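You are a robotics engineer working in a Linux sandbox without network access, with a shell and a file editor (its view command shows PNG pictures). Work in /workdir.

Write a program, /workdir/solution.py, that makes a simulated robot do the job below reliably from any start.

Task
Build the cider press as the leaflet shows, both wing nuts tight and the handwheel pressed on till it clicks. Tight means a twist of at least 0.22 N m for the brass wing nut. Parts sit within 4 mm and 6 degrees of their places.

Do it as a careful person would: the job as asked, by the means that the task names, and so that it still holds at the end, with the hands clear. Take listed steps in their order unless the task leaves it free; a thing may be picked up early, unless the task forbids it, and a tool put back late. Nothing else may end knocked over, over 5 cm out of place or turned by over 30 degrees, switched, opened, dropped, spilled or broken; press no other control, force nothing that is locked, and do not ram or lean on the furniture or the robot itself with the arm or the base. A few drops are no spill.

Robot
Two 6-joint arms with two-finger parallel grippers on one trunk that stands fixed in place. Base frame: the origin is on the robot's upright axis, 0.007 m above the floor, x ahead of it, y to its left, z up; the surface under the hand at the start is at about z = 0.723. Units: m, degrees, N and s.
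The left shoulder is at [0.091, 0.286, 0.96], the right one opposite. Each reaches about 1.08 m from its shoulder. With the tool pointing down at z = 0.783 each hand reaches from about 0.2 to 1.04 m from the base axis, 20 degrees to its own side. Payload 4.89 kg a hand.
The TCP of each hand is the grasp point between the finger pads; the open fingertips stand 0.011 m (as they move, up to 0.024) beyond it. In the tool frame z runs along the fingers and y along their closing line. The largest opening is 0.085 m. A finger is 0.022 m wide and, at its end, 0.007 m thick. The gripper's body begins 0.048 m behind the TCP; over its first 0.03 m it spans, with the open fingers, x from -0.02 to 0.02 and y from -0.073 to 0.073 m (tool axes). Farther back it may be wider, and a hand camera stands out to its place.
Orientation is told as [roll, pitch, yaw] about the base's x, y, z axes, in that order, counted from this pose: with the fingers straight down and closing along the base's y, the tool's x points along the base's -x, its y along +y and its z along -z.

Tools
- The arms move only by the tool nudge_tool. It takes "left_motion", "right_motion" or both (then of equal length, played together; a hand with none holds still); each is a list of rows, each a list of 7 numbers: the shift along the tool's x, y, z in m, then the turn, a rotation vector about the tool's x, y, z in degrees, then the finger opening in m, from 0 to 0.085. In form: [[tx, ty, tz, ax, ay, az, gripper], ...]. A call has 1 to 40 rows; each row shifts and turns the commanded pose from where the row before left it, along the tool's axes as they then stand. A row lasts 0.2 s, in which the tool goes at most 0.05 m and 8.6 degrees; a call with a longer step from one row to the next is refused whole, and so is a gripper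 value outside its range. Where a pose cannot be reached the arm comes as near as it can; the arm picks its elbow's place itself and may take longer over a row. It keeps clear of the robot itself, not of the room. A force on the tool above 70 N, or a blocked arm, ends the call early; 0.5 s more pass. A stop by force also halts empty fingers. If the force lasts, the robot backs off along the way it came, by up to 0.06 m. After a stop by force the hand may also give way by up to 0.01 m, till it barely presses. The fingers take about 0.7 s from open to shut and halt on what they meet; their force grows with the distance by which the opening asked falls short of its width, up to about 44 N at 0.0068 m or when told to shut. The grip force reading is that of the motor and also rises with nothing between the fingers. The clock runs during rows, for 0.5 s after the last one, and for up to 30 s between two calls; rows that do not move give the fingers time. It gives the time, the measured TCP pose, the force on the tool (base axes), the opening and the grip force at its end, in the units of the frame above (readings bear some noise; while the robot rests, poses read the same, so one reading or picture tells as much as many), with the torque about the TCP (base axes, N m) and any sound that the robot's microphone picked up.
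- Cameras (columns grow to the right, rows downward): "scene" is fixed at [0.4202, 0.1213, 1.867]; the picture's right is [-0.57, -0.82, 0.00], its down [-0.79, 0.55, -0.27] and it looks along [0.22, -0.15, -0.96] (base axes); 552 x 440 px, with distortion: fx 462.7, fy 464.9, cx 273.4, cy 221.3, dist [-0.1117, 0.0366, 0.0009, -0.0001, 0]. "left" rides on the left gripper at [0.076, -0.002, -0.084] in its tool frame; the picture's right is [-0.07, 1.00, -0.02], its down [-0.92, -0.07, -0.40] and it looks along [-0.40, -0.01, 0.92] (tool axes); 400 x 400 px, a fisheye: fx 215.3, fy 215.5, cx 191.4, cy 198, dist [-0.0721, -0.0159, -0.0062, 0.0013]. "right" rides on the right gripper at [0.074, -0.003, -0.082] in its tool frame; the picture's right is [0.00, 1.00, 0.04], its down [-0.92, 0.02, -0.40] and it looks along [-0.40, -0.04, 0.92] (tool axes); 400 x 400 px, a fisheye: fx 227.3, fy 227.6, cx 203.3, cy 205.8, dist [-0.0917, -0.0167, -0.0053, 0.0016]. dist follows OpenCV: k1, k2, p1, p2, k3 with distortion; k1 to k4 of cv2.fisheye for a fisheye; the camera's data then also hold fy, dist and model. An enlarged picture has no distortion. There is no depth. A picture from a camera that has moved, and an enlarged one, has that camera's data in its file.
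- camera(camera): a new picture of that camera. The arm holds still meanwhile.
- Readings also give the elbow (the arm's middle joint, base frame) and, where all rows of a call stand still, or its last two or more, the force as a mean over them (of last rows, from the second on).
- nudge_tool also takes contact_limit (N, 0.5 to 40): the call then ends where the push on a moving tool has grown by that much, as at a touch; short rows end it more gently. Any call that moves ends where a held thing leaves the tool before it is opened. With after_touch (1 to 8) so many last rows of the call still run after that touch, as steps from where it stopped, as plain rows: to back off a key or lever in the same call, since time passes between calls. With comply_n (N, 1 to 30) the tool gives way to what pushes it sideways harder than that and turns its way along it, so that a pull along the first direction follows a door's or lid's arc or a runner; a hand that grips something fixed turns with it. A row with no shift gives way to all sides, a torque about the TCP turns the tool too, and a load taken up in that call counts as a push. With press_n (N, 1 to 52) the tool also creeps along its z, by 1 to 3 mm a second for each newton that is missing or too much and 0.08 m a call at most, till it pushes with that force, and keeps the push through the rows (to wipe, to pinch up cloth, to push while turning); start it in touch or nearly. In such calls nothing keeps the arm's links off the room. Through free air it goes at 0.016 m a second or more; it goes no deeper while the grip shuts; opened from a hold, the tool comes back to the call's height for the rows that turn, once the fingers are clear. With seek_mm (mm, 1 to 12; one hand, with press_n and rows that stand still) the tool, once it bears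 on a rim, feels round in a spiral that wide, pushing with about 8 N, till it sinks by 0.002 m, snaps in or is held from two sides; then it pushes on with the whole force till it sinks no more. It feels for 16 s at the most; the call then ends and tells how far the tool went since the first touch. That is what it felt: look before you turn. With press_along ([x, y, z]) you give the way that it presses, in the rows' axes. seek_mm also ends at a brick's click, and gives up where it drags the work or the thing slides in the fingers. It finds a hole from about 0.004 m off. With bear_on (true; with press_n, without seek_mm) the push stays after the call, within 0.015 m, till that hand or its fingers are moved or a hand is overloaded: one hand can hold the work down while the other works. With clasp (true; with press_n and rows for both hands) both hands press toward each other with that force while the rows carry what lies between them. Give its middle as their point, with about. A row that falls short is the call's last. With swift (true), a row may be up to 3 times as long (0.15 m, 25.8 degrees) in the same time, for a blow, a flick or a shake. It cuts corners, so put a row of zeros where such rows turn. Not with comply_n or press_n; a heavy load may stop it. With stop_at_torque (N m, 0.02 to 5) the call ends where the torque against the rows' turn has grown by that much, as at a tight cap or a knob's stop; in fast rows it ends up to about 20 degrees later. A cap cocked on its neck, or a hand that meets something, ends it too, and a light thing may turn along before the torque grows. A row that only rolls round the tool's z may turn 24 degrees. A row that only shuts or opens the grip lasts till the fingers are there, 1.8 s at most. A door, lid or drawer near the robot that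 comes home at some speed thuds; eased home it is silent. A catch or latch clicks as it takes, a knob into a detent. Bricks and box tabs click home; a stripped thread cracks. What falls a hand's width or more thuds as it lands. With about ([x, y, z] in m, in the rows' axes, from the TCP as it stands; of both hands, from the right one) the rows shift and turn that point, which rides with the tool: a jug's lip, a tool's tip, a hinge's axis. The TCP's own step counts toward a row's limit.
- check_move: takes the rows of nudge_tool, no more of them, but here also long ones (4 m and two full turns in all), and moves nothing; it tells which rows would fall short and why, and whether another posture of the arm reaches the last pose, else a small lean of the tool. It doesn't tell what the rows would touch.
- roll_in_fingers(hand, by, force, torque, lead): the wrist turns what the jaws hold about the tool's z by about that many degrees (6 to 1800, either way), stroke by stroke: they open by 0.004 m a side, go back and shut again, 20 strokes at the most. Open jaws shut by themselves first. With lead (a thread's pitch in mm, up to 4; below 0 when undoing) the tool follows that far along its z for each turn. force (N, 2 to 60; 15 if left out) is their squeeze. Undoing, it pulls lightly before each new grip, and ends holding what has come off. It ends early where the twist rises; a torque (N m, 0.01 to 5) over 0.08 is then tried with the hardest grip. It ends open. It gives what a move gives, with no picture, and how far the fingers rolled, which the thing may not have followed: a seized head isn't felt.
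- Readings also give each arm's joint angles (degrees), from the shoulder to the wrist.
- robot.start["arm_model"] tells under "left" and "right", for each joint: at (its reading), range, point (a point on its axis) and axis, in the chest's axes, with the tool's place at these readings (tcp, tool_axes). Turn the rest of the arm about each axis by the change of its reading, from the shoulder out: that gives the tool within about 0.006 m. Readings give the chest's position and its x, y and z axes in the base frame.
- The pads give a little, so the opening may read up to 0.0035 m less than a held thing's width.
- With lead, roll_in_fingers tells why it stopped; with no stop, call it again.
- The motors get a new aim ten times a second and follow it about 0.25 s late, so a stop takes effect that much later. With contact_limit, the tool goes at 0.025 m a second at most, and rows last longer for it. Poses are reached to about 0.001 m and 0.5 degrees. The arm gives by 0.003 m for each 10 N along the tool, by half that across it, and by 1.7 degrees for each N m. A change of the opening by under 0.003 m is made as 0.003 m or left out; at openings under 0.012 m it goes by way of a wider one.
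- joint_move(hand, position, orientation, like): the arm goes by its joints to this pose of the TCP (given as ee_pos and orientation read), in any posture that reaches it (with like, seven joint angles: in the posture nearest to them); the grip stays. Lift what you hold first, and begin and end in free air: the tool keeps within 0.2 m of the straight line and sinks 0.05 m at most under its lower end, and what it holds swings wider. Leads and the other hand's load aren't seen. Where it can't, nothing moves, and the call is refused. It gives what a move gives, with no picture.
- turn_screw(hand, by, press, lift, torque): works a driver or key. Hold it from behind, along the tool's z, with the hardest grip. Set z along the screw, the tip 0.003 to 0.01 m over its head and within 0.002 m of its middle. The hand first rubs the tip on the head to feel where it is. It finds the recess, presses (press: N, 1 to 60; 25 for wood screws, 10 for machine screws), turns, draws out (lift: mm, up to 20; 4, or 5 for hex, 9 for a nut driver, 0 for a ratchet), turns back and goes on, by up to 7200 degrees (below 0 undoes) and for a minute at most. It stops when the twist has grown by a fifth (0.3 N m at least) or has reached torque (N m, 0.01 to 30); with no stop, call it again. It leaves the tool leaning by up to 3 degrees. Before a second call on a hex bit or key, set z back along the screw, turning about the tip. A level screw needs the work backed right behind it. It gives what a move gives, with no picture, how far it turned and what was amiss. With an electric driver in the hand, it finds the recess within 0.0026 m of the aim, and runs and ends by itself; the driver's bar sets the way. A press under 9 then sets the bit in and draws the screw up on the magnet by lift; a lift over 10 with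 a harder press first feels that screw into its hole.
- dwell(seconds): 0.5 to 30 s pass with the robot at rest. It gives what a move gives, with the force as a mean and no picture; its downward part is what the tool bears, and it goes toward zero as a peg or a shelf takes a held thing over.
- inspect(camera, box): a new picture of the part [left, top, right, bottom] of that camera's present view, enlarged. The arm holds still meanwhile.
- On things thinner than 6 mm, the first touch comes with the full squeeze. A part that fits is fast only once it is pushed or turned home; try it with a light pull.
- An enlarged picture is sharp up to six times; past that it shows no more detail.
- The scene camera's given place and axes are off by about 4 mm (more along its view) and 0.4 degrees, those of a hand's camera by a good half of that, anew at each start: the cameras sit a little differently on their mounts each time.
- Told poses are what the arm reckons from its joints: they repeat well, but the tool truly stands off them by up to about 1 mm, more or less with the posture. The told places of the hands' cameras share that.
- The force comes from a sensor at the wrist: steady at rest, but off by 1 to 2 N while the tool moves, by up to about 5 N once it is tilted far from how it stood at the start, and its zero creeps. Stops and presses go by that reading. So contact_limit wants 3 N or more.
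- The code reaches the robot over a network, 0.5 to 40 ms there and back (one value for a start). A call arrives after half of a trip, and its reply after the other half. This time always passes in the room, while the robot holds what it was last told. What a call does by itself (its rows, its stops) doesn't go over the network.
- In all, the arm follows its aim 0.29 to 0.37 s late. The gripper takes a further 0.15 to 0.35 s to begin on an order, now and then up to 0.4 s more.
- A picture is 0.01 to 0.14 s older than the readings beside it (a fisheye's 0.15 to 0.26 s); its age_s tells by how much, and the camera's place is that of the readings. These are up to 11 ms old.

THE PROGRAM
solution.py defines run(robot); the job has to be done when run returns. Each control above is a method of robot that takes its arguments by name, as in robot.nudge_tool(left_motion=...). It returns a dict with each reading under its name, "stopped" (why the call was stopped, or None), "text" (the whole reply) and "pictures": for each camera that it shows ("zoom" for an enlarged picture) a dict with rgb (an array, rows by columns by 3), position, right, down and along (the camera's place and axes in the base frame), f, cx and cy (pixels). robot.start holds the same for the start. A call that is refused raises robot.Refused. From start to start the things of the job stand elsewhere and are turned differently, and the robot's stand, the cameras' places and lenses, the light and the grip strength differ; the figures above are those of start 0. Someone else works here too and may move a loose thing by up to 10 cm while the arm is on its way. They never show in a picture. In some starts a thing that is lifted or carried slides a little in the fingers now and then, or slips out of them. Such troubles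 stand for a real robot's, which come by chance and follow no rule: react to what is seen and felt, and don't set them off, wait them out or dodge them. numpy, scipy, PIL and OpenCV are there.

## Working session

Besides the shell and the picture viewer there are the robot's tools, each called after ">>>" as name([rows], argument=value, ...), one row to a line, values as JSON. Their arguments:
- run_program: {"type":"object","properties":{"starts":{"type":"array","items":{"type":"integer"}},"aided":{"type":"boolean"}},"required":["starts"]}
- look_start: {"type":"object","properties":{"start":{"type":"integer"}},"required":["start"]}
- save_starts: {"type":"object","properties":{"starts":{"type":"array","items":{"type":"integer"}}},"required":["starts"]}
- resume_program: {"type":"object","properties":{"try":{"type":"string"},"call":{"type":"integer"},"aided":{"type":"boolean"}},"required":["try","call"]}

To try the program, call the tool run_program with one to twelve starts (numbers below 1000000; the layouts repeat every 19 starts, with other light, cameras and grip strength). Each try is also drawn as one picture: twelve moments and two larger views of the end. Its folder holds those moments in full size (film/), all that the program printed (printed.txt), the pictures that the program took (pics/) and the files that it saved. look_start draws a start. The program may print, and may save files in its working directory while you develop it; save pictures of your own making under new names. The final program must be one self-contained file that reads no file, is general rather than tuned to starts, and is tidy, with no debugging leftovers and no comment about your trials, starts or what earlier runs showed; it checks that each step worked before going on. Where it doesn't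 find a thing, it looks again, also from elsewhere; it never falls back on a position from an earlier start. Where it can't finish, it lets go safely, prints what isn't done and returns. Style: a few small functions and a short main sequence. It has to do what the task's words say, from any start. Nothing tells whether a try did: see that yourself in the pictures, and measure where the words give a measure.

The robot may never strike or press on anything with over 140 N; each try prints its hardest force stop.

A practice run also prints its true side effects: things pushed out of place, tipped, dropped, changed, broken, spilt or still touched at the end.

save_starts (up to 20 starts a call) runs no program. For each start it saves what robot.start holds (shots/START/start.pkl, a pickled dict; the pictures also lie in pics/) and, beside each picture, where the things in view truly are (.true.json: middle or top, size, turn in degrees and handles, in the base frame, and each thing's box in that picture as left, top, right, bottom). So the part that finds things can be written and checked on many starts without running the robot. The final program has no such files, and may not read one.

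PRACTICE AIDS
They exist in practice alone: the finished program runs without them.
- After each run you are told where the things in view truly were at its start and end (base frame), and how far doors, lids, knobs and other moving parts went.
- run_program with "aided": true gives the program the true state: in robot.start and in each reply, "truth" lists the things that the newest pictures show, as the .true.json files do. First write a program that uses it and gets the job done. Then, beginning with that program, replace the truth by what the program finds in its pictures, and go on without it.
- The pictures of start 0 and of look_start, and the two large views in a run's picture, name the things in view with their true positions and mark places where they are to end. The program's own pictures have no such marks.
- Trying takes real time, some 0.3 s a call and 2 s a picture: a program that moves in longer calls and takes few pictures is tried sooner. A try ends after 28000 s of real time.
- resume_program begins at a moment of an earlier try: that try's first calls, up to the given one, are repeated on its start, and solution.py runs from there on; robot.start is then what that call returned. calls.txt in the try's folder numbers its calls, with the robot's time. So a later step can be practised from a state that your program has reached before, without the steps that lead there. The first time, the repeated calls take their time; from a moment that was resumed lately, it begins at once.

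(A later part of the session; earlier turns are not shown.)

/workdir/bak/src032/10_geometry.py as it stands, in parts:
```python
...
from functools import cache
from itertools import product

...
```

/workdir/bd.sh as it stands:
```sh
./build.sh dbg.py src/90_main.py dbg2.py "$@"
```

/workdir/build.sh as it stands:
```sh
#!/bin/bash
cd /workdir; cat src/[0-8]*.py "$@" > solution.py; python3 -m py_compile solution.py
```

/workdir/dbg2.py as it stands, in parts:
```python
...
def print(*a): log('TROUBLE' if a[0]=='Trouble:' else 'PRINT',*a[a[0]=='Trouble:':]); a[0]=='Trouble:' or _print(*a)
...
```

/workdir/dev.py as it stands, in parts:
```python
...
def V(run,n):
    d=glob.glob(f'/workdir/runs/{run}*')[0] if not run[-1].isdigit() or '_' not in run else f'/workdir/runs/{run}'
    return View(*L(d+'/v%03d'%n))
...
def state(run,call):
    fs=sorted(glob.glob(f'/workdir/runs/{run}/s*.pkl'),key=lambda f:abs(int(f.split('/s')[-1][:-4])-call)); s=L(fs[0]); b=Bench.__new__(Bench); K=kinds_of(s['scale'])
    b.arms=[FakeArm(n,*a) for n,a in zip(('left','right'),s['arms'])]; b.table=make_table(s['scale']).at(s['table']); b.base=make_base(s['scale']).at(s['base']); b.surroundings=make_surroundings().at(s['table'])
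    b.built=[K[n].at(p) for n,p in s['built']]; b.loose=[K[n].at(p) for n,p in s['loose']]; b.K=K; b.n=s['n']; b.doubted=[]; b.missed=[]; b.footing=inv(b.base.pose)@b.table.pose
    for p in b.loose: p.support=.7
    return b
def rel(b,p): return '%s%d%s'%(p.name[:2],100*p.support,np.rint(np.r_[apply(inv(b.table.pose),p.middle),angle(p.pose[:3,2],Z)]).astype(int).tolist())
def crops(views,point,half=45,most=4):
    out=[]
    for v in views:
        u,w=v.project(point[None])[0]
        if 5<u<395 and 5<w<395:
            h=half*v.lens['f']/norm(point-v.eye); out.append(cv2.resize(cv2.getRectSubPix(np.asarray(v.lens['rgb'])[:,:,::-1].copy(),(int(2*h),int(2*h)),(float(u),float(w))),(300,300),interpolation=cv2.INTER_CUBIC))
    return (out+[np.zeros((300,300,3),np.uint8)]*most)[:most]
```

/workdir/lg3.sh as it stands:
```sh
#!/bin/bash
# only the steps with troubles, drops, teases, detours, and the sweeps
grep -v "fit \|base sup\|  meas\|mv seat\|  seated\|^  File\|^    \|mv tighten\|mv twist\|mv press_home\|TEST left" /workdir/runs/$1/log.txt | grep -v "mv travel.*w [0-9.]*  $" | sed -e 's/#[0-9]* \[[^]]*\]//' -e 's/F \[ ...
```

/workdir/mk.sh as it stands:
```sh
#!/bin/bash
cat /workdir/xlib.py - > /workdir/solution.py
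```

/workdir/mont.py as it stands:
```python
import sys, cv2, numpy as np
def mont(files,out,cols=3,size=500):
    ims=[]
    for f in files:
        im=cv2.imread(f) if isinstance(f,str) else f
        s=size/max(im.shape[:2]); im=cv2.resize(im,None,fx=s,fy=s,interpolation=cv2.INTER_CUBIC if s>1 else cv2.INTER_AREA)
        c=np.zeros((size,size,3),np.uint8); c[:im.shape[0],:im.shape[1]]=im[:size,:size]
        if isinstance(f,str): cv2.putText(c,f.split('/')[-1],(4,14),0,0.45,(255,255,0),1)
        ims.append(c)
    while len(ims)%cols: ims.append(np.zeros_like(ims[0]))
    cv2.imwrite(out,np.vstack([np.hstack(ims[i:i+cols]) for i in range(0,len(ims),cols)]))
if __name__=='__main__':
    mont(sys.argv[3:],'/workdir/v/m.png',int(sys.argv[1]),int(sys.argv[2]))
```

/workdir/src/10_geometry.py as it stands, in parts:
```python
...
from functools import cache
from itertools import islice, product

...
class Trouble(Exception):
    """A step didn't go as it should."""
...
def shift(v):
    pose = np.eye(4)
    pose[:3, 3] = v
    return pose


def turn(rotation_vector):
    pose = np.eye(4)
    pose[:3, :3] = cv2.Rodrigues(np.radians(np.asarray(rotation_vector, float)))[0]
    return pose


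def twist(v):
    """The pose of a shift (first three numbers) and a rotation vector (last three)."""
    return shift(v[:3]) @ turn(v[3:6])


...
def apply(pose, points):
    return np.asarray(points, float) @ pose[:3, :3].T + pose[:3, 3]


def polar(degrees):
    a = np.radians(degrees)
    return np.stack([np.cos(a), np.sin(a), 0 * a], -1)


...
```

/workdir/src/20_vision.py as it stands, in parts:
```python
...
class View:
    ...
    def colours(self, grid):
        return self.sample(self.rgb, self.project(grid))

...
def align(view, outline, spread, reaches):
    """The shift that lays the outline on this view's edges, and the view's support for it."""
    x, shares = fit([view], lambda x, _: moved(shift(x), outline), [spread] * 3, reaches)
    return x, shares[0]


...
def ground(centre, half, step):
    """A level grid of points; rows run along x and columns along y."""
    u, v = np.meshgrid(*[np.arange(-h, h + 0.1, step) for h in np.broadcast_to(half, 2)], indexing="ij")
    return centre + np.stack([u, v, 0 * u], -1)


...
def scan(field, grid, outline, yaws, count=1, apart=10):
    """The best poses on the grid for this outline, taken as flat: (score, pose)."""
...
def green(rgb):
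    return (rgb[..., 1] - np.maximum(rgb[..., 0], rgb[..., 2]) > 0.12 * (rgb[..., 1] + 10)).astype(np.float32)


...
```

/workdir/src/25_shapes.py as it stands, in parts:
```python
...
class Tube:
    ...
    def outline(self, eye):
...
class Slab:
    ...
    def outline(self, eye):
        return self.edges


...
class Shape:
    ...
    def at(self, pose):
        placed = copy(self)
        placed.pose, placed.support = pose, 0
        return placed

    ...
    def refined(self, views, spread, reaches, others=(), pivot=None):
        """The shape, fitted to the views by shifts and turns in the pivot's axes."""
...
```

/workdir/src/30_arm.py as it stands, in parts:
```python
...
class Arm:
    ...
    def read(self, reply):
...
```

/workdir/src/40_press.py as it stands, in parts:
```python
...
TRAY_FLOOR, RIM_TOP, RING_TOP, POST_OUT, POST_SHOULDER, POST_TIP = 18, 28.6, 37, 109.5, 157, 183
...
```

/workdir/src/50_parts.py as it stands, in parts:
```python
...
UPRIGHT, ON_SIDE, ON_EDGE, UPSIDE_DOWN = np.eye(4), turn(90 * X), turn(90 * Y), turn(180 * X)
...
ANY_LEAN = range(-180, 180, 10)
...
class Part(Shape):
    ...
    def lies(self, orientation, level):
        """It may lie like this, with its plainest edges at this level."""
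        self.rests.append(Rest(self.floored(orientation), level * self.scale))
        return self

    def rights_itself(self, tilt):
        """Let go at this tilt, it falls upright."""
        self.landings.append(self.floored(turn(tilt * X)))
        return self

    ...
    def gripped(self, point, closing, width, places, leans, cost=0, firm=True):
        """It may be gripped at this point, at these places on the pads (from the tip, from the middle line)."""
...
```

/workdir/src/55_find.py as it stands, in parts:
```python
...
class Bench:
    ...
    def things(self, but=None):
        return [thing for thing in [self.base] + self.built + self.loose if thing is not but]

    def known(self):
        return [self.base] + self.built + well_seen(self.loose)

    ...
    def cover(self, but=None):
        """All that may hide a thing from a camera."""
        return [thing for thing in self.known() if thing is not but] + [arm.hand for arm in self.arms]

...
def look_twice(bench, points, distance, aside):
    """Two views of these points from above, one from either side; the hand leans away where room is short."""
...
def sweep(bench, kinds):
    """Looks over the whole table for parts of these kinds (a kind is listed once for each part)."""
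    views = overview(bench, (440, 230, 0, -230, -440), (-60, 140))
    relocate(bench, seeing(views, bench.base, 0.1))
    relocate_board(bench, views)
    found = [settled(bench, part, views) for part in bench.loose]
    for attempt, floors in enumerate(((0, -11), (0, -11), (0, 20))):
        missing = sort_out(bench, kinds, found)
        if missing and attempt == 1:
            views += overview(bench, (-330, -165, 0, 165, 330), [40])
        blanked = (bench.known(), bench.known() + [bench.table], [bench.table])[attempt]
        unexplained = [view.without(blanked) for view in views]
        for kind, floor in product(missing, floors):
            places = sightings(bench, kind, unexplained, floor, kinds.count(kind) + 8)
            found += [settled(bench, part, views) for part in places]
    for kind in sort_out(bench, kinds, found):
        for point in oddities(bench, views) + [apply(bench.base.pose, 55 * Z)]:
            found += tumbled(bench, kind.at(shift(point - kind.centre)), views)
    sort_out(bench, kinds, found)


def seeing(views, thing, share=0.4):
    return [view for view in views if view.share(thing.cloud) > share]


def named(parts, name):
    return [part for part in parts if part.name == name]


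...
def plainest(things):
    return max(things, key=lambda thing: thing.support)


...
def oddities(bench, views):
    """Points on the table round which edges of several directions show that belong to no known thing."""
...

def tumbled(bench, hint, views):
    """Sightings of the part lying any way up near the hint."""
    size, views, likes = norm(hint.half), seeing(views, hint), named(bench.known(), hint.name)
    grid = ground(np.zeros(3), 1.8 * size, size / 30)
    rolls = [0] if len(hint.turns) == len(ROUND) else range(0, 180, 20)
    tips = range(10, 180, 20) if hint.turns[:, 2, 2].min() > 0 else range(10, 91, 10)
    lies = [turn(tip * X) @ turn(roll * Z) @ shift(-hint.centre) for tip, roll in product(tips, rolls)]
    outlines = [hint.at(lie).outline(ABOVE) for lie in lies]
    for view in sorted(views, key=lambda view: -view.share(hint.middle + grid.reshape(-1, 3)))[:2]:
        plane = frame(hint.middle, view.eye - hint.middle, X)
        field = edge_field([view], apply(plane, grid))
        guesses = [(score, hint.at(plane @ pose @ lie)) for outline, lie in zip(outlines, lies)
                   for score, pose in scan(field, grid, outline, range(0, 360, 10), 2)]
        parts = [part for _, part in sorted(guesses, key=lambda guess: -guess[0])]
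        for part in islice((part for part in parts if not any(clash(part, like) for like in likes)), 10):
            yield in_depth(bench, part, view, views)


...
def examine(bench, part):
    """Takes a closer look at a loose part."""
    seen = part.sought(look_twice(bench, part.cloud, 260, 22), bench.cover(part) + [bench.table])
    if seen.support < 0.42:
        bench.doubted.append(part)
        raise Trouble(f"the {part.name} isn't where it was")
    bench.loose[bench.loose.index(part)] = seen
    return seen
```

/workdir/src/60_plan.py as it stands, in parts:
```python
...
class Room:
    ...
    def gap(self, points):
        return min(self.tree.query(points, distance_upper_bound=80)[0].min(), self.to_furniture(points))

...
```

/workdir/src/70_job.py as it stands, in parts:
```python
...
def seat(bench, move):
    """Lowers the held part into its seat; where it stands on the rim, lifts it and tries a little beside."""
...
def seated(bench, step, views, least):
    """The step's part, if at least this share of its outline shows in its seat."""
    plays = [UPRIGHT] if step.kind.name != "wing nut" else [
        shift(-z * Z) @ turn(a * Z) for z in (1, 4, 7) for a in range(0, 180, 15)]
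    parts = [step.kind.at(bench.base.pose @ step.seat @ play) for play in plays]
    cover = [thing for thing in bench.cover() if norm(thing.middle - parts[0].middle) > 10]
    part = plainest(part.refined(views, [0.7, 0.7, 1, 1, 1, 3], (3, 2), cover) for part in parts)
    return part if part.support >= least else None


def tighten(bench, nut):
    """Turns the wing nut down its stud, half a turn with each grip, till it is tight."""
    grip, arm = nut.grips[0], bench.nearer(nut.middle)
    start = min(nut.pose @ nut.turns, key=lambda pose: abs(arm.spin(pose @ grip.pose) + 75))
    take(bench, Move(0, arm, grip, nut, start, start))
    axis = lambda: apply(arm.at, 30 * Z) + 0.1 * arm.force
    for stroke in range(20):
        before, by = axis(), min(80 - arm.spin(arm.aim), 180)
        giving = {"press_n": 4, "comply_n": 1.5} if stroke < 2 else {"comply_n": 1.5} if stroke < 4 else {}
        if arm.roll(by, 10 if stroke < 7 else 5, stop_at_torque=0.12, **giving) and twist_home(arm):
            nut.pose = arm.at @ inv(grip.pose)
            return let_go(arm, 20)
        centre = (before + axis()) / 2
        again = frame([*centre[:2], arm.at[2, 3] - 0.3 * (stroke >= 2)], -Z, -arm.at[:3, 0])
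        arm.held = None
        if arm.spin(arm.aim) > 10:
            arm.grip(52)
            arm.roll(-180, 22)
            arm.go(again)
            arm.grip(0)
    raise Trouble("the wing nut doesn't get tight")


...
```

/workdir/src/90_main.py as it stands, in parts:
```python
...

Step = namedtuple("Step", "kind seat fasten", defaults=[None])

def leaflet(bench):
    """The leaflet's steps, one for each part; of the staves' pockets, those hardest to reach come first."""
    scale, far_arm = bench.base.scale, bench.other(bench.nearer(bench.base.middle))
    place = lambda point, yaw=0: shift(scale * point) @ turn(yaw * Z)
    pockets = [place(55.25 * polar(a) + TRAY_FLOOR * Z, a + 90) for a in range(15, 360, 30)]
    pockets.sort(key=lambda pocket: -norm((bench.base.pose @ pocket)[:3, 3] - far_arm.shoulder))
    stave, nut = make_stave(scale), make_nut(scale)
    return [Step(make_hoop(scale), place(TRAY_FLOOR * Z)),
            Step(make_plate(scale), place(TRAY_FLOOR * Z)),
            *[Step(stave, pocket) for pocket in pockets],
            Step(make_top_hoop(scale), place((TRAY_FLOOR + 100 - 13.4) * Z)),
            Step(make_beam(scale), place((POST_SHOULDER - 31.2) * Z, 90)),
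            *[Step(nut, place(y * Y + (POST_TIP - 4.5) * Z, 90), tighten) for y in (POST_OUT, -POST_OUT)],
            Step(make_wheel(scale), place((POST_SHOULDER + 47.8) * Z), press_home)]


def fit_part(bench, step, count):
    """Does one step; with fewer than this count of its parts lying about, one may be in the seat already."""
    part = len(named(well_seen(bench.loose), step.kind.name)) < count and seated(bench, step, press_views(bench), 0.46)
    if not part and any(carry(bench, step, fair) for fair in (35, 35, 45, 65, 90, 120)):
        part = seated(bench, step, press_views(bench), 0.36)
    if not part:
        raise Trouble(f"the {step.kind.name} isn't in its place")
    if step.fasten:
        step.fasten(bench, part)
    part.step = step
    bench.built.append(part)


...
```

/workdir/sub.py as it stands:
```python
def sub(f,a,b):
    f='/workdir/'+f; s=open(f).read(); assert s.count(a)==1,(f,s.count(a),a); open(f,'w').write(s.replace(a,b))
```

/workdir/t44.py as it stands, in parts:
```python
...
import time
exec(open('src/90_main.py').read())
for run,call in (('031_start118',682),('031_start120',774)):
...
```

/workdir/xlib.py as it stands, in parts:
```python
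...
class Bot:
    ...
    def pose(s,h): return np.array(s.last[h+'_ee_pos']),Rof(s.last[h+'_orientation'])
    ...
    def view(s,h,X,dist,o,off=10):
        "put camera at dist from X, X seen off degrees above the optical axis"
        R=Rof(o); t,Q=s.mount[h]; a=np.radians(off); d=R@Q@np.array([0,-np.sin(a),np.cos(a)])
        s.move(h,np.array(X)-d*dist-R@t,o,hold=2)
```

View /workdir/v/m.png

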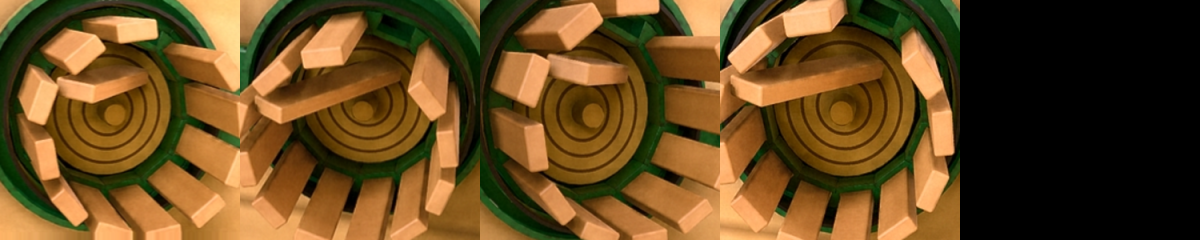

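```bash
cd /workdir && export OMP_NUM_THREADS=1 && python3 - <<'E'
from sub import sub
f='src/55_find.py'
sub(f,'''        for point in oddities(bench, views) + [apply(bench.base.pose, 55 * Z)]:
            found += tumbled(bench, kind.at(shift(point - kind.centre)), views)
''','''        for point, within in [(point, 200) for point in oddities(bench, views)] + [(apply(bench.base.pose, 60 * Z), 36)]:
            found += tumbled(bench, kind.at(shift(point - kind.centre)), within, views)
''')
sub(f,'''def tumbled(bench, hint, views):
    """Sightings of the part lying any way up near the hint."""
    size, views, likes = norm(hint.half), seeing(views, hint), named(bench.known(), hint.name)
''','''def tumbled(bench, hint, within, views):
    """Sightings of the part lying any way up within this distance of the hint."""
    size, views = norm(hint.half), seeing(views, hint)
''')
sub(f,'''scan(field, grid, outline, range(0, 360, 10), 2)]
        parts = [part for _, part in sorted(guesses, key=lambda guess: -guess[0])]
        for part in islice((part for part in parts if not any(clash(part, like) for like in likes)), 10):
''','''scan(field, grid, outline, range(0, 360, 10), 6) if norm(pose[:3, 3]) < within]
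        for _, part in sorted(guesses, key=lambda guess: -guess[0])[:12]:
''')
sub('src/10_geometry.py','from itertools import islice, product','from itertools import product')
E
cat > t46.py <<'E'
from dev import *
import dev,time
for run,call,n0,n in (('033_start127',800,271,30),('033_start127',1000,381,20),('034_start132',967,367,30),('034_start132',696,253,20),('034_start132',767,275,30),('034_start132',1101,431,30)):
    b=state(run,call); views=[V(run,i) for i in range(n0,n0+n)]
    k=b.K['oak stave']; hint=k.at(shift(apply(b.base.pose,60*Z)-k.centre))
    t=time.time(); ps=list(tumbled(b,hint,36,views)); p=plainest(ps); print(run,rel(b,p),[i for i,q in enumerate(ps) if q.support>.6],[t.name for t in b.things() if clash(p,t)],'%.0f s'%(time.time()-t))
    print('   built',[int(100*s.refined(seeing(views,s),[.7,.7,1,1,1,3],(3,2),b.cover(s)).support) for s in b.built], int(100*k.at(b.base.pose@min([shift(b.base.scale*(55.25*polar(a)+18*Z))@turn((a+90)*Z) for a in range(15,360,30)],key=lambda q:-min(norm((b.base.pose@q-s.pose)[:3,3]) for s in b.built))).refined(seeing(views,hint),[.7,.7,1,1,1,3],(3,2),b.cover()).support))
E
python3 t46.py
```

```text
033_start127 oa83[5, -15, 54, 60] [11, 13, 16, 17, 19, 20] [] 21 s
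   built [59, 52, 70, 73, 77, 22, 79, 59, 72, 75, 81, 75, 85] 25
033_start127 oa60[-48, -10, 69, 7] [17] ['oak stave'] 18 s
   built [63, 50, 65, 87, 76, 66, 75, 58, 71, 62, 67, 64, 83] 16
034_start132 oa89[-40, -17, 72, 33] [0, 1, 7, 8] [] 23 s
   built [59, 66, 81, 69, 85, 73, 75, 37, 71, 85, 62, 84, 89] 27
034_start132 oa91[-40, -17, 72, 33] [0, 1, 10, 15, 18] [] 19 s
   built [63, 65, 81, 76, 68, 73, 89, 31, 83, 83, 83, 85, 89] 40
034_start132 oa88[-38, -16, 71, 33] [0, 1, 6] [] 17 s
   built [58, 67, 78, 71, 81, 75, 74, 51, 72, 86, 56, 81, 85] 37
034_start132 oa86[-40, -17, 72, 33] [0, 2, 16] [] 19 s
   built [64, 67, 72, 66, 79, 72, 75, 33, 68, 78, 62, 80, 87] 31
```

```bash
cd /workdir && for s in 129 130 131; do echo == $s; ./lg3.sh 034_start$s 330 | sed -e 's/ wi[0-9]*\[[^]]*\]//g' -e 's/ from \[[^]]*\]//' | grep -v "^SWEEP" | grep "tease\|opening\|TROUBLE\|basket"; done; ./lg3.sh 034_start132 330 | head -12 | grep "tease\|TROUBLE" | sed -e 's/ from \[[^]]*\]//'
```

```text
== 129
STEP 13 oak stave call 430| exam 147 sup 0.74 tilt 93| plan left c98 w21/28 tilt 27/60 [ 65 -330 0 0 0 75]| take l dz 14.2 w 28.5 touch |TROUBLE MISS|
STEP 13 oak stave call 481| exam 170 sup 0.85 tilt 90| plan left c96 w21/28 tilt 30/60 [ 65 -330 0 0 0 75]| take l dz 12.5 w 28.5 touch |TROUBLE MISS|
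STEP 13 oak stave call 533| exam 193 sup 0.78 tilt 94| plan left c122 w21/28 tilt 26/60 [ 65 -330 0 0 0 75]| tease [15 0 0]| tease l dz 25.7 w 0.0 touch | tease l dz 0.2 w 0.0 |
STEP 13 oak stave call 543| exam 195 sup 0.87 tilt 98| plan none 1| tease [15 0 0]| tease l dz 28.8 w 0.0 touch | tease l dz -0.2 w 0.0 |
STEP 13 oak stave call 578| exam 203 sup 0.79 tilt 0| plan left c7 w10/22 tilt 0/0 FINAL| take l dz 0.1 w 9.6 |DROP in basket|
== 130
STEP 10 oak stave call 303| exam 103 sup 0.80 tilt 0| plan left c8 w9/21 tilt 0/0 FINAL| take l dz -0.1 w 9.2 | travel l dz -70.4 w 0.0 the held thing left the tool|TROUBLE the left hand was stopped in row 6 (left hand): the held thing left the tool|
STEP 11 oak stave call 381| exam 133 sup 0.88 tilt 0| plan left c15 w9/16 tilt 5/5 FINAL| take l dz 0.0 w 9.2 | exam 140 sup 0.92 tilt 0| take l dz 0.6 w 20.4 | travel l dz 0.4 w 0.0 the held thing left the tool|TROUBLE the left hand was stopped in row 10 (left hand): the held thing left the tool|
STEP 13 oak stave call 485| exam 170 sup 0.90 tilt 90| plan left c131 w20/32 tilt 30/60 [ 65 330 0 0 0 105]| take l dz 12.3 w 32.0 touch |TROUBLE MISS|
STEP 13 oak stave call 539| exam 193 sup 0.88 tilt 90| plan none 1| tease [-17 98 0]| tease l dz 25.7 w 0.0 touch | tease l dz 0.1 w 0.0 |
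STEP 13 oak stave call 562| exam 198 sup 0.88 tilt 0| plan left c9 w9/21 tilt 0/0 FINAL| take l dz 0.2 w 9.2 |DROP in basket|
STEP 17 wing nut call 854| exam 269 sup 0.91 tilt 0| plan left c11 w4/16 tilt 0/0 FINAL| take l dz -0.8 w 3.6 | travel l dz 0.4 w 0.0 the held thing left the tool|TROUBLE the left hand was stopped in row 12 (left hand): the held thing left the tool|
STEP 17 wing nut call 908| exam 292 sup 0.92 tilt 0| plan left c11 w4/16 tilt 0/0 FINAL| take l dz 0.1 w 3.6 | take l dz 12.6 w 15.6 touch |TROUBLE MISS|
STEP 17 wing nut call 1006| exam 332 sup 0.49 tilt 26| plan left c23 w10/22 tilt 35/26 [ 66 333 3 -4 -29 163]| take l dz -1.1 w 0.0 |TROUBLE MISS|
== 131
STEP 13 oak stave call 427| exam 147 sup 0.89 tilt 90| plan left c112 w21/28 tilt 30/60 [ 65 -330 0 -0 -0 -105]| take l dz 13.7 w 27.5 touch |TROUBLE MISS|
STEP 13 oak stave call 478| exam 170 sup 0.92 tilt 90| plan left c113 w21/33 tilt 30/60 [ 65 -330 0 0 0 75]| take l dz 11.9 w 33.3 touch |TROUBLE MISS|
STEP 13 oak stave call 529| exam 193 sup 0.89 tilt 90| plan left c109 w21/33 tilt 45/45 [ 65 -330 0 -0 -0 -105]| tease [15 0 0]| tease l dz 25.0 w 0.0 touch | tease l dz 0.1 w 0.0 |
STEP 13 oak stave call 578| exam 204 sup 0.84 tilt 0| plan right c8 w9/21 tilt 0/0 FINAL| take r dz -0.0 w 9.5 |DROP in basket|
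STEP 13 oak stave call 470| exam 177 sup 0.85 tilt 90| plan left c121 w21/33 tilt 45/45 [-60 375 0 0 0 105]| take l dz 14.2 w 33.6 touch |TROUBLE MISS|
STEP 13 oak stave call 521| exam 200 sup 0.83 tilt 90| plan left c123 w21/33 tilt 30/60 [-60 375 0 0 0 -75]| take l dz 14.5 w 32.9 touch |TROUBLE MISS|
STEP 13 oak stave call 572| exam 223 sup 0.83 tilt 90| plan left c97 w21/33 tilt 2/0 [113 227 5 -76 -58 58]| tease [ 0 150 0]| tease l dz 25.5 w 0.0 touch | tease l dz -21.0 w 0.0 |
STEP 13 oak stave call 583|TROUBLE the oak stave isn't where it was|
```

```bash
cd /workdir && export OMP_NUM_THREADS=1 && cat > t47.py <<'E'
from dev import *
import dev,time
b=state('034_start132',1240); k=b.K['oak stave']
for v in ([-39,-50,23,-1,-32,-64],[-46,-32,19,-18,-2,100],[-45,-32,1,-19,-12,125],[-59,-22,17,2,-7,-79]):
    p=k.at(b.table.pose@twist(np.array(v,float)))
    print([t.name for t in b.things() if clash(p,t)],[(str(t.name)[:3],int(np.sum(t.gap(p.cloud)<-1.5)),int(np.sum(p.gap(t.cloud)<-1.5))) for t in b.things() if t.gap(p.cloud).min()<0],len(p.cloud))
for run,call,n0,n in (('033_start127',800,271,30),('033_start127',1000,369,30),('034_start132',967,367,30),('034_start132',696,253,20),('034_start132',1309,534,20),('033_start126',1270,519,30),('033_start128',607,230,30),('034_start130',539,173,20),('034_start131',478,150,20),('034_start129',481,150,20)):
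    b=state(run,call); views=[V(run,i) for i in range(n0,n0+n)]; k=b.K['oak stave']; out=[]
    vs=seeing(views,k.at(b.base.pose@shift(20*Z)),.9)
    for a in range(15,360,30):
        s=k.at(b.base.pose@shift(b.base.scale*(55.25*polar(a)+18*Z))@turn((a+90)*Z)); there=min(norm(s.middle-q.middle) for q in b.built)<6
        foot=apply(s.pose@shift(35*Z)@ON_SIDE,ground(0*Z,[6,12],3))
        out.append(('' if there else '*')+'/'.join('%d'%(100*green(v.colours(foot)).mean()) for v in vs[-2:]))
    print(run,len(vs),' '.join(out))
E
python3 t47.py
```

```text
['oak stave'] [('Non', 23, 6), ('dra', 1, 0), ('oak', 9, 3), ('oak', 12, 12), ('oak', 5, 8), ('oak', 0, 1)] 148
['oak stave'] [('Non', 11, 4), ('dra', 3, 2), ('oak', 12, 4), ('oak', 8, 8), ('oak', 11, 13)] 148
[None, 'oak stave'] [('Non', 17, 17), ('dra', 1, 5), ('oak', 14, 12), ('oak', 6, 8)] 148
['oak stave', 'oak stave'] [('Non', 14, 10), ('dra', 0, 4), ('oak', 15, 16), ('oak', 9, 8)] 148
033_start127 4 0/0 0/0 0/0 0/0 0/0 0/0 0/0 *100/77 0/0 0/0 0/0 0/0
033_start127 4 0/0 0/0 0/0 0/0 0/0 0/0 0/0 *100/77 0/0 0/0 0/0 0/0
034_start132 4 0/0 0/0 0/0 0/0 0/0 *80/100 0/0 0/0 0/0 0/0 0/0 0/0
034_start132 2 0/0 0/0 0/0 0/0 0/0 *22/100 0/0 0/0 0/0 0/0 0/0 0/0
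034_start132 2 0/0 0/0 0/0 0/0 0/0 *100/100 100/100 0/0 0/0 0/0 0/0 0/0
033_start126 4 0/0 0/0 0/0 0/0 *100/100 *100/100 0/0 0/0 0/0 0/0 0/0 0/0
033_start128 4 0/0 0/0 0/0 0/0 0/0 0/0 0/0 *100/91 0/0 0/0 0/0 0/0
034_start130 2 0/0 0/0 0/0 0/0 0/0 0/0 0/0 *100/53 0/0 0/0 0/0 0/0
034_start131 2 0/0 0/0 0/0 0/0 0/0 0/0 0/0 *100/64 0/0 0/0 0/0 0/0
034_start129 2 0/0 0/0 0/0 0/0 0/0 0/0 0/0 *100/71 0/0 0/0 0/0 0/0
```

```bash
cd /workdir && python3 - <<'E'
from sub import sub
sub('src/55_find.py','''    if seen.support < 0.42:''','''    if seen.support < 0.42 or any(clash(seen, like) for like in named(bench.built, part.name)):''')
sub('src/70_job.py','''def tighten(bench, nut):''','''def count_staves(bench):
    """Strikes a stave off the built parts where the green of an empty pocket shows in its place."""
    staves = named(bench.built, "oak stave")
    views = look_twice(bench, np.vstack([stave.cloud for stave in staves]), 380, 13)
    for stave in staves:
        foot = apply(stave.pose @ shift(35 * Z) @ ON_SIDE, ground(0 * Z, [6, 12], 3))
        if any(green(view.colours(foot)).mean() > 0.5 for view in views):
            bench.built.remove(stave)
            raise Trouble("a stave is missing from the basket")


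def tighten(bench, nut):''')
f='src/90_main.py'
sub(f,'"kind seat fasten", defaults=[None])','"kind seat fasten check_first", defaults=[None, None])')
sub(f,'place((TRAY_FLOOR + 100 - 13.4) * Z)),','place((TRAY_FLOOR + 100 - 13.4) * Z), check_first=count_staves),')
sub(f,'''one may be in the seat already."""
''','''one may be in the seat already."""
    if step.check_first:
        step.check_first(bench)
''')
E
awk '/STEP 17 wing nut call 908/,/STEP 18/' runs/034_start130/log.txt | grep -v "fit sweep\|base sup" | cut -c1-170 | head -40
```

```text
STEP 17 wing nut call 908 real 2894
  exam 292 sup 0.92 [ 0.5 -0.1  1. ] tilt 0
 plan left c11 w4/16 tilt 0/0 spin 8/73 from [ 64. 333.   1.  -0.   0.   7.] FINAL
  fit take 294 sup 0.87 [-0.1  0.  -0. ]
  mv take l #917 [854.1 563.6 784.5] dz 0.1 F [-0.8  1.4  0.4] Tz 0.02 w 3.6  
  mv travel l #919 [830.1 122.3 976.3] dz 0.1 F [-0.7  1.4 -0.1] Tz 0.02 w 3.6  
  meas 295 err [-0.   0.7 -0.1] held [-0.6 -0.   0.9 -0.2 -0.2 -0.3] 0.66
  mv seat l #925 [829.2 120.6 960. ] dz 10.2 F [-0.5  1.3  0.4] Tz 0.02 w 3.6 touch 
  mv seat l #926 [829.2 120.6 960. ] dz -0.0 F [-1.2  1.5  5.5] Tz 0.03 w 3.6  
  mv seat l #927 [829.4 122.2 959.7] dz -0.3 F [1.3 1.4 4.7] Tz 0.06 w 3.6  
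  seated 297 wing  sup 0.46/0.36 [ 0.1 -0.2 -1.5  0.1 -0.3 91.5]
  fit take 299 sup 0.42 [0.9 0.5 0.2]
  mv take l #936 [831.4 122.6 968. ] dz 12.6 F [-0.5  1.3  1.4] Tz 0.01 w 15.6 touch 
TROUBLE the fingers didn't get the wing nut
SWEEP 300+30 2 of 2 wi47[269, 110, 9, 21]
  seated 330 wing  sup 0.44/0.46 [ 0.3  0.3 -4.1  0.2  0.1 90.2]
STEP 17 wing nut call 1006 real 3305
  exam 332 sup 0.49 [-1.5 -1.2  0.5] tilt 26
 plan left c23 w10/22 tilt 35/26 spin -24/-48 from [272. 110.  -0. -23. -23. 125.] [ 66. 333.   3.  -4. -29. 163.]
  fit take 334 sup 0.42 [-0.7 -1.  -0.9]
  mv take l #1015 [1050.7  370.4  775.7] dz -1.1 F [ 0.7  1.4 -1.3] Tz -0.1 w 0.0  
TROUBLE the fingers didn't get the wing nut
SWEEP 335+30 2 of 2 wi41[284, 109, -4, 6]
  seated 365 wing  sup 0.64/0.46 [-0.1 -0.3  1.2  0.1 -0.3 -4.6]
  fit take 367 sup 0.90 [-1.1  0.4 -2.4]
  mv take l #1090 [829.2 121.1 958.2] dz 0.1 F [1.5 1.4 0.9] Tz 0.03 w 3.6  
  mv tighten l #1091 [829.1 121.3 957.6] dz -0.5 F [0.6 2.3 2.6] Tz 0.06 w 3.6  
  mv tighten l #1096 [829.3 121.3 957.1] dz -0.5 F [0.  1.7 3.3] Tz 0.06 w 3.6  
  mv tighten l #1101 [829.4 121.  956.9] dz -0.3 F [-0.4  1.8 -0.4] Tz 0.05 w 3.6  
  mv tighten l #1106 [829.4 121.4 956.2] dz -0.5 F [-0.6  1.4  0.4] Tz 0.06 w 3.6  
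  mv tighten l #1111 [829.3 120.9 956.2] dz -0.1 F [ 1.7 -1.1  0.5] Tz 0.05 w 3.6  
  mv tighten l #1116 [829.1 121.1 955.2] dz -0.9 F [-0.7  1.9  0.4] Tz 0.06 w 3.6  
  mv tighten l #1121 [829.1 121.3 954.4] dz -0.4 F [-0.4  1.9  0.5] Tz 0.05 w 3.6  
  mv tighten l #1126 [829.4 121.2 953.8] dz -0.5 F [-0.6  1.7  0. ] Tz 0.06 w 3.6  
  mv tighten l #1131 [829.  121.3 953.5] dz -0.3 F [ 1.9 -1.2 -0.6] Tz 0.06 w 3.6  
  mv tighten l #1136 [828.9 121.5 952.9] dz -0.5 F [ 0.   1.4 -0.1] Tz 0.06 w 3.6  
  mv tighten l #1141 [829.  121.1 952.5] dz -0.3 F [-0.2  1.6  0. ] Tz 0.05 w 3.6  
  mv tighten l #1146 [829.  120.6 952. ] dz -0.4 F [-0.9 -1.5 -0.1] Tz 0.06 w 3.6  
  mv tighten l #1151 [829.2 121.2 951.1] dz -0.7 F [ 1.9 -1.5  0.3] Tz 0.06 w 3.6  
  mv tighten l #1156 [829.1 121.1 950.8] dz 0.0 F [-0.2  2.1  0.4] Tz -0.11 w 3.6  the torque grew by the amount asked; the commande 
```

```bash
cd /workdir && export OMP_NUM_THREADS=1 && grep -h "seated.*wing" runs/029*/log.txt runs/03*/log.txt | grep "/0.36" | awk '{printf "%s ", substr($5,3,2)}'; echo; grep -h "seated.*wing" runs/029*/log.txt runs/03*/log.txt | grep "/0.46" | awk '{printf "%s ", substr($5,3,2)}'; cat > t47.py <<'E'
from dev import *
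exec(open('src/90_main.py').read())
run='034_start130'; b=state(run,1006); st=leaflet(b)[17]; ims=[]
for n in (297,330,365):
    views=[V(run,n),V(run,n+1)]
    for view in views: view.pose[:3,3]-=align(view,b.base.outline(view,b.cover(b.base)),1.5,(3,2,1))[0]
    P=(b.base.pose@st.seat)[:3,3]+10*Z; ims+=crops(views,P,35,2)
    print([[int(100*st.kind.at(b.base.pose@st.seat@shift(-z*Z)@turn(a*Z)).refined(views,[.7,.7,1,1,1,3],(3,2),b.cover()).support) for a in range(0,180,15)] for z in (-2,1,4)])
mont(ims,'v/m.png',6,200)
E
python3 t47.py
```

```text
46 58 57 62 71 80 57 65 58 66 64 58 72 66 79 69 64 65 75 43 46 60 74 69 78 
30 37 33 36 44 64 [[66, 46, 44, 33, 35, 37, 36, 42, 45, 47, 42, 64], [39, 38, 38, 33, 36, 39, 47, 41, 39, 39, 34, 54], [31, 25, 26, 31, 26, 38, 43, 36, 39, 36, 25, 27]]
[[67, 44, 43, 34, 29, 36, 32, 41, 43, 40, 42, 63], [41, 39, 35, 36, 33, 36, 41, 37, 40, 37, 28, 40], [28, 30, 28, 34, 33, 38, 44, 37, 39, 36, 23, 26]]
[[65, 44, 45, 36, 37, 35, 39, 40, 46, 42, 41, 60], [61, 38, 36, 33, 32, 39, 43, 37, 38, 39, 35, 45], [29, 30, 27, 38, 33, 32, 42, 37, 43, 31, 28, 23]]
```

View /workdir/v/m.png

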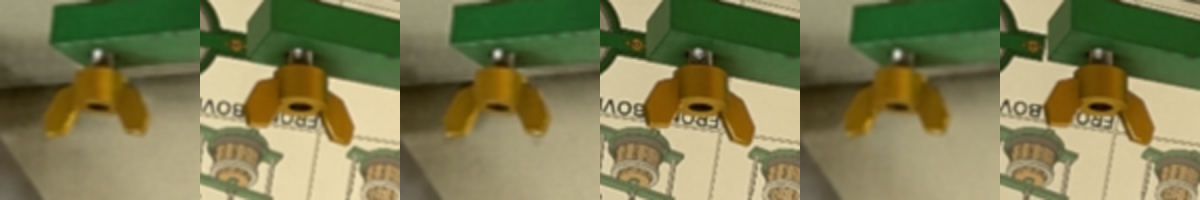

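```bash
cd /workdir && export OMP_NUM_THREADS=1 && python3 - <<'E'
from sub import sub
sub('src/70_job.py','for z in (1, 4, 7) for a','for z in (-2, 0, 2, 4.5, 7) for a')
E
./build.sh src/90_main.py; awk 'length>120{print FILENAME":"FNR": "$0}' src/*.py; python3 - <<'E'
import ast,re,collections
s=open('/workdir/solution.py').read(); t=ast.parse(s)
words=collections.Counter(re.findall(r'[A-Za-z_]\w*',re.sub(r'""".*?"""','',s,flags=re.S)))
for n in ast.walk(t):
    if isinstance(n,(ast.FunctionDef,ast.ClassDef)) and words[n.name]<2 and not n.name.startswith('__'): print('unused',n.name)
    if isinstance(n,ast.FunctionDef):
        st={x.id for x in ast.walk(n) if isinstance(x,ast.Name) and isinstance(x.ctx,ast.Store)}|{a.arg for a in n.args.args}; ld={x.id for x in ast.walk(n) if isinstance(x,ast.Name) and isinstance(x.ctx,ast.Load)}
        if st-ld-{'_','self'}: print(n.name,st-ld)
    if isinstance(n,ast.Name) and isinstance(n.ctx,ast.Store) and words[n.id]<2: print('once',n.id)
E
rm -f v/loose*.pkl; (python3 t12.py 1 2 3 4 6 | cut -c1-230 > /tmp/a.txt &  python3 t12.py 9 10 13 18 26 | cut -c1-230 > /tmp/b.txt; wait); grep -h "sweep\|FAIL" /tmp/a.txt /tmp/b.txt | cut -c1-60
```

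```text
src/20_vision.py:117:             weighted = slopes.T * trust / (1 + ((misses - slopes @ step) / tolerance) ** 2) ** 2 / (0.3 + tolerance) ** 2
src/50_parts.py:40:         nudges = [shift(way) for way in (0 * Z, 10 * Z, -10 * Z, *compass)] + [top @ turn(a) @ inv(top) for a in compass]
src/50_parts.py:70:     return part.lies(turn(155 * X), 18).rights_itself(45).gripped((39, 0, 3), Z, 6, [(5, 0), (9, 0)], ANY_LEAN, 5, False)
src/55_find.py:91:         for point, within in [(point, 200) for point in oddities(bench, views)] + [(apply(bench.base.pose, 60 * Z), 36)]:
unused run
outline {'eye'}
Still running in the background as job /tmp/bash_jobs.1000/f853cb11853e (pid 10717).
```

```bash
cd /workdir && grep -h "sweep\|FAIL" /tmp/a.txt /tmp/b.txt | cut -c1-36 | tr '\n' ';'; grep -c FAIL /tmp/a.txt /tmp/b.txt; cat /tmp/bash_jobs.1000/f853cb11853e/stderr | tail -3; python3 - <<'E'
from sub import sub
sub('src/20_vision.py','''            weighted = slopes.T * trust / (1 + ((misses - slopes @ step) / tolerance) ** 2) ** 2 / (0.3 + tolerance) ** 2
''','''            doubt = (1 + ((misses - slopes @ step) / tolerance) ** 2) * (0.3 + tolerance)
            weighted = slopes.T * trust / doubt ** 2
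''')
sub('src/50_parts.py','''        nudges = [shift(way) for way in (0 * Z, 10 * Z, -10 * Z, *compass)] + [top @ turn(a) @ inv(top) for a in compass]
''','''        nudges = [shift(way) for way in (0 * Z, 10 * Z, -10 * Z, *compass)]
        nudges += [top @ turn(tilt) @ inv(top) for tilt in compass]
''')
sub('src/50_parts.py','''    return part.lies(turn(155 * X), 18).rights_itself(45).gripped((39, 0, 3), Z, 6, [(5, 0), (9, 0)], ANY_LEAN, 5, False)
''','''    part.lies(turn(155 * X), 18).rights_itself(45)
    return part.gripped((39, 0, 3), Z, 6, [(5, 0), (9, 0)], ANY_LEAN, 5, False)
''')
sub('src/55_find.py','''        for point, within in [(point, 200) for point in oddities(bench, views)] + [(apply(bench.base.pose, 60 * Z), 36)]:
''','''        basket = apply(bench.base.pose, 60 * Z), 36
        for point, within in [(point, 200) for point in oddities(bench, views)] + [basket]:
''')
E
cp -r src bak/src035; ./bd.sh
```

```text
sweep 232 s 19 [63, 54, 68, 61] [(68;sweep 99 s 19 [63, 60, 72, 60] [(72,;sweep 198 s 19 [62, 60, 66, 63] [(66;sweep 94 s 19 [69, 56, 60, 56] [(60,;sweep 89 s 19 [53, 53, 63, 61] [(63,;sweep 121 s 19 [56, 55, 55, 66] [(73;sweep 113 s 19 [66, 64, 73, 58] [(73;sweep 102 s 19 [67, 66, 69, 64] [(69;sweep 114 s 19 [72, 56, 52, 52] [(72;sweep 128 s 19 [64, 60, 66, 58] [(66;/tmp/a.txt:0
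/tmp/b.txt:0
```

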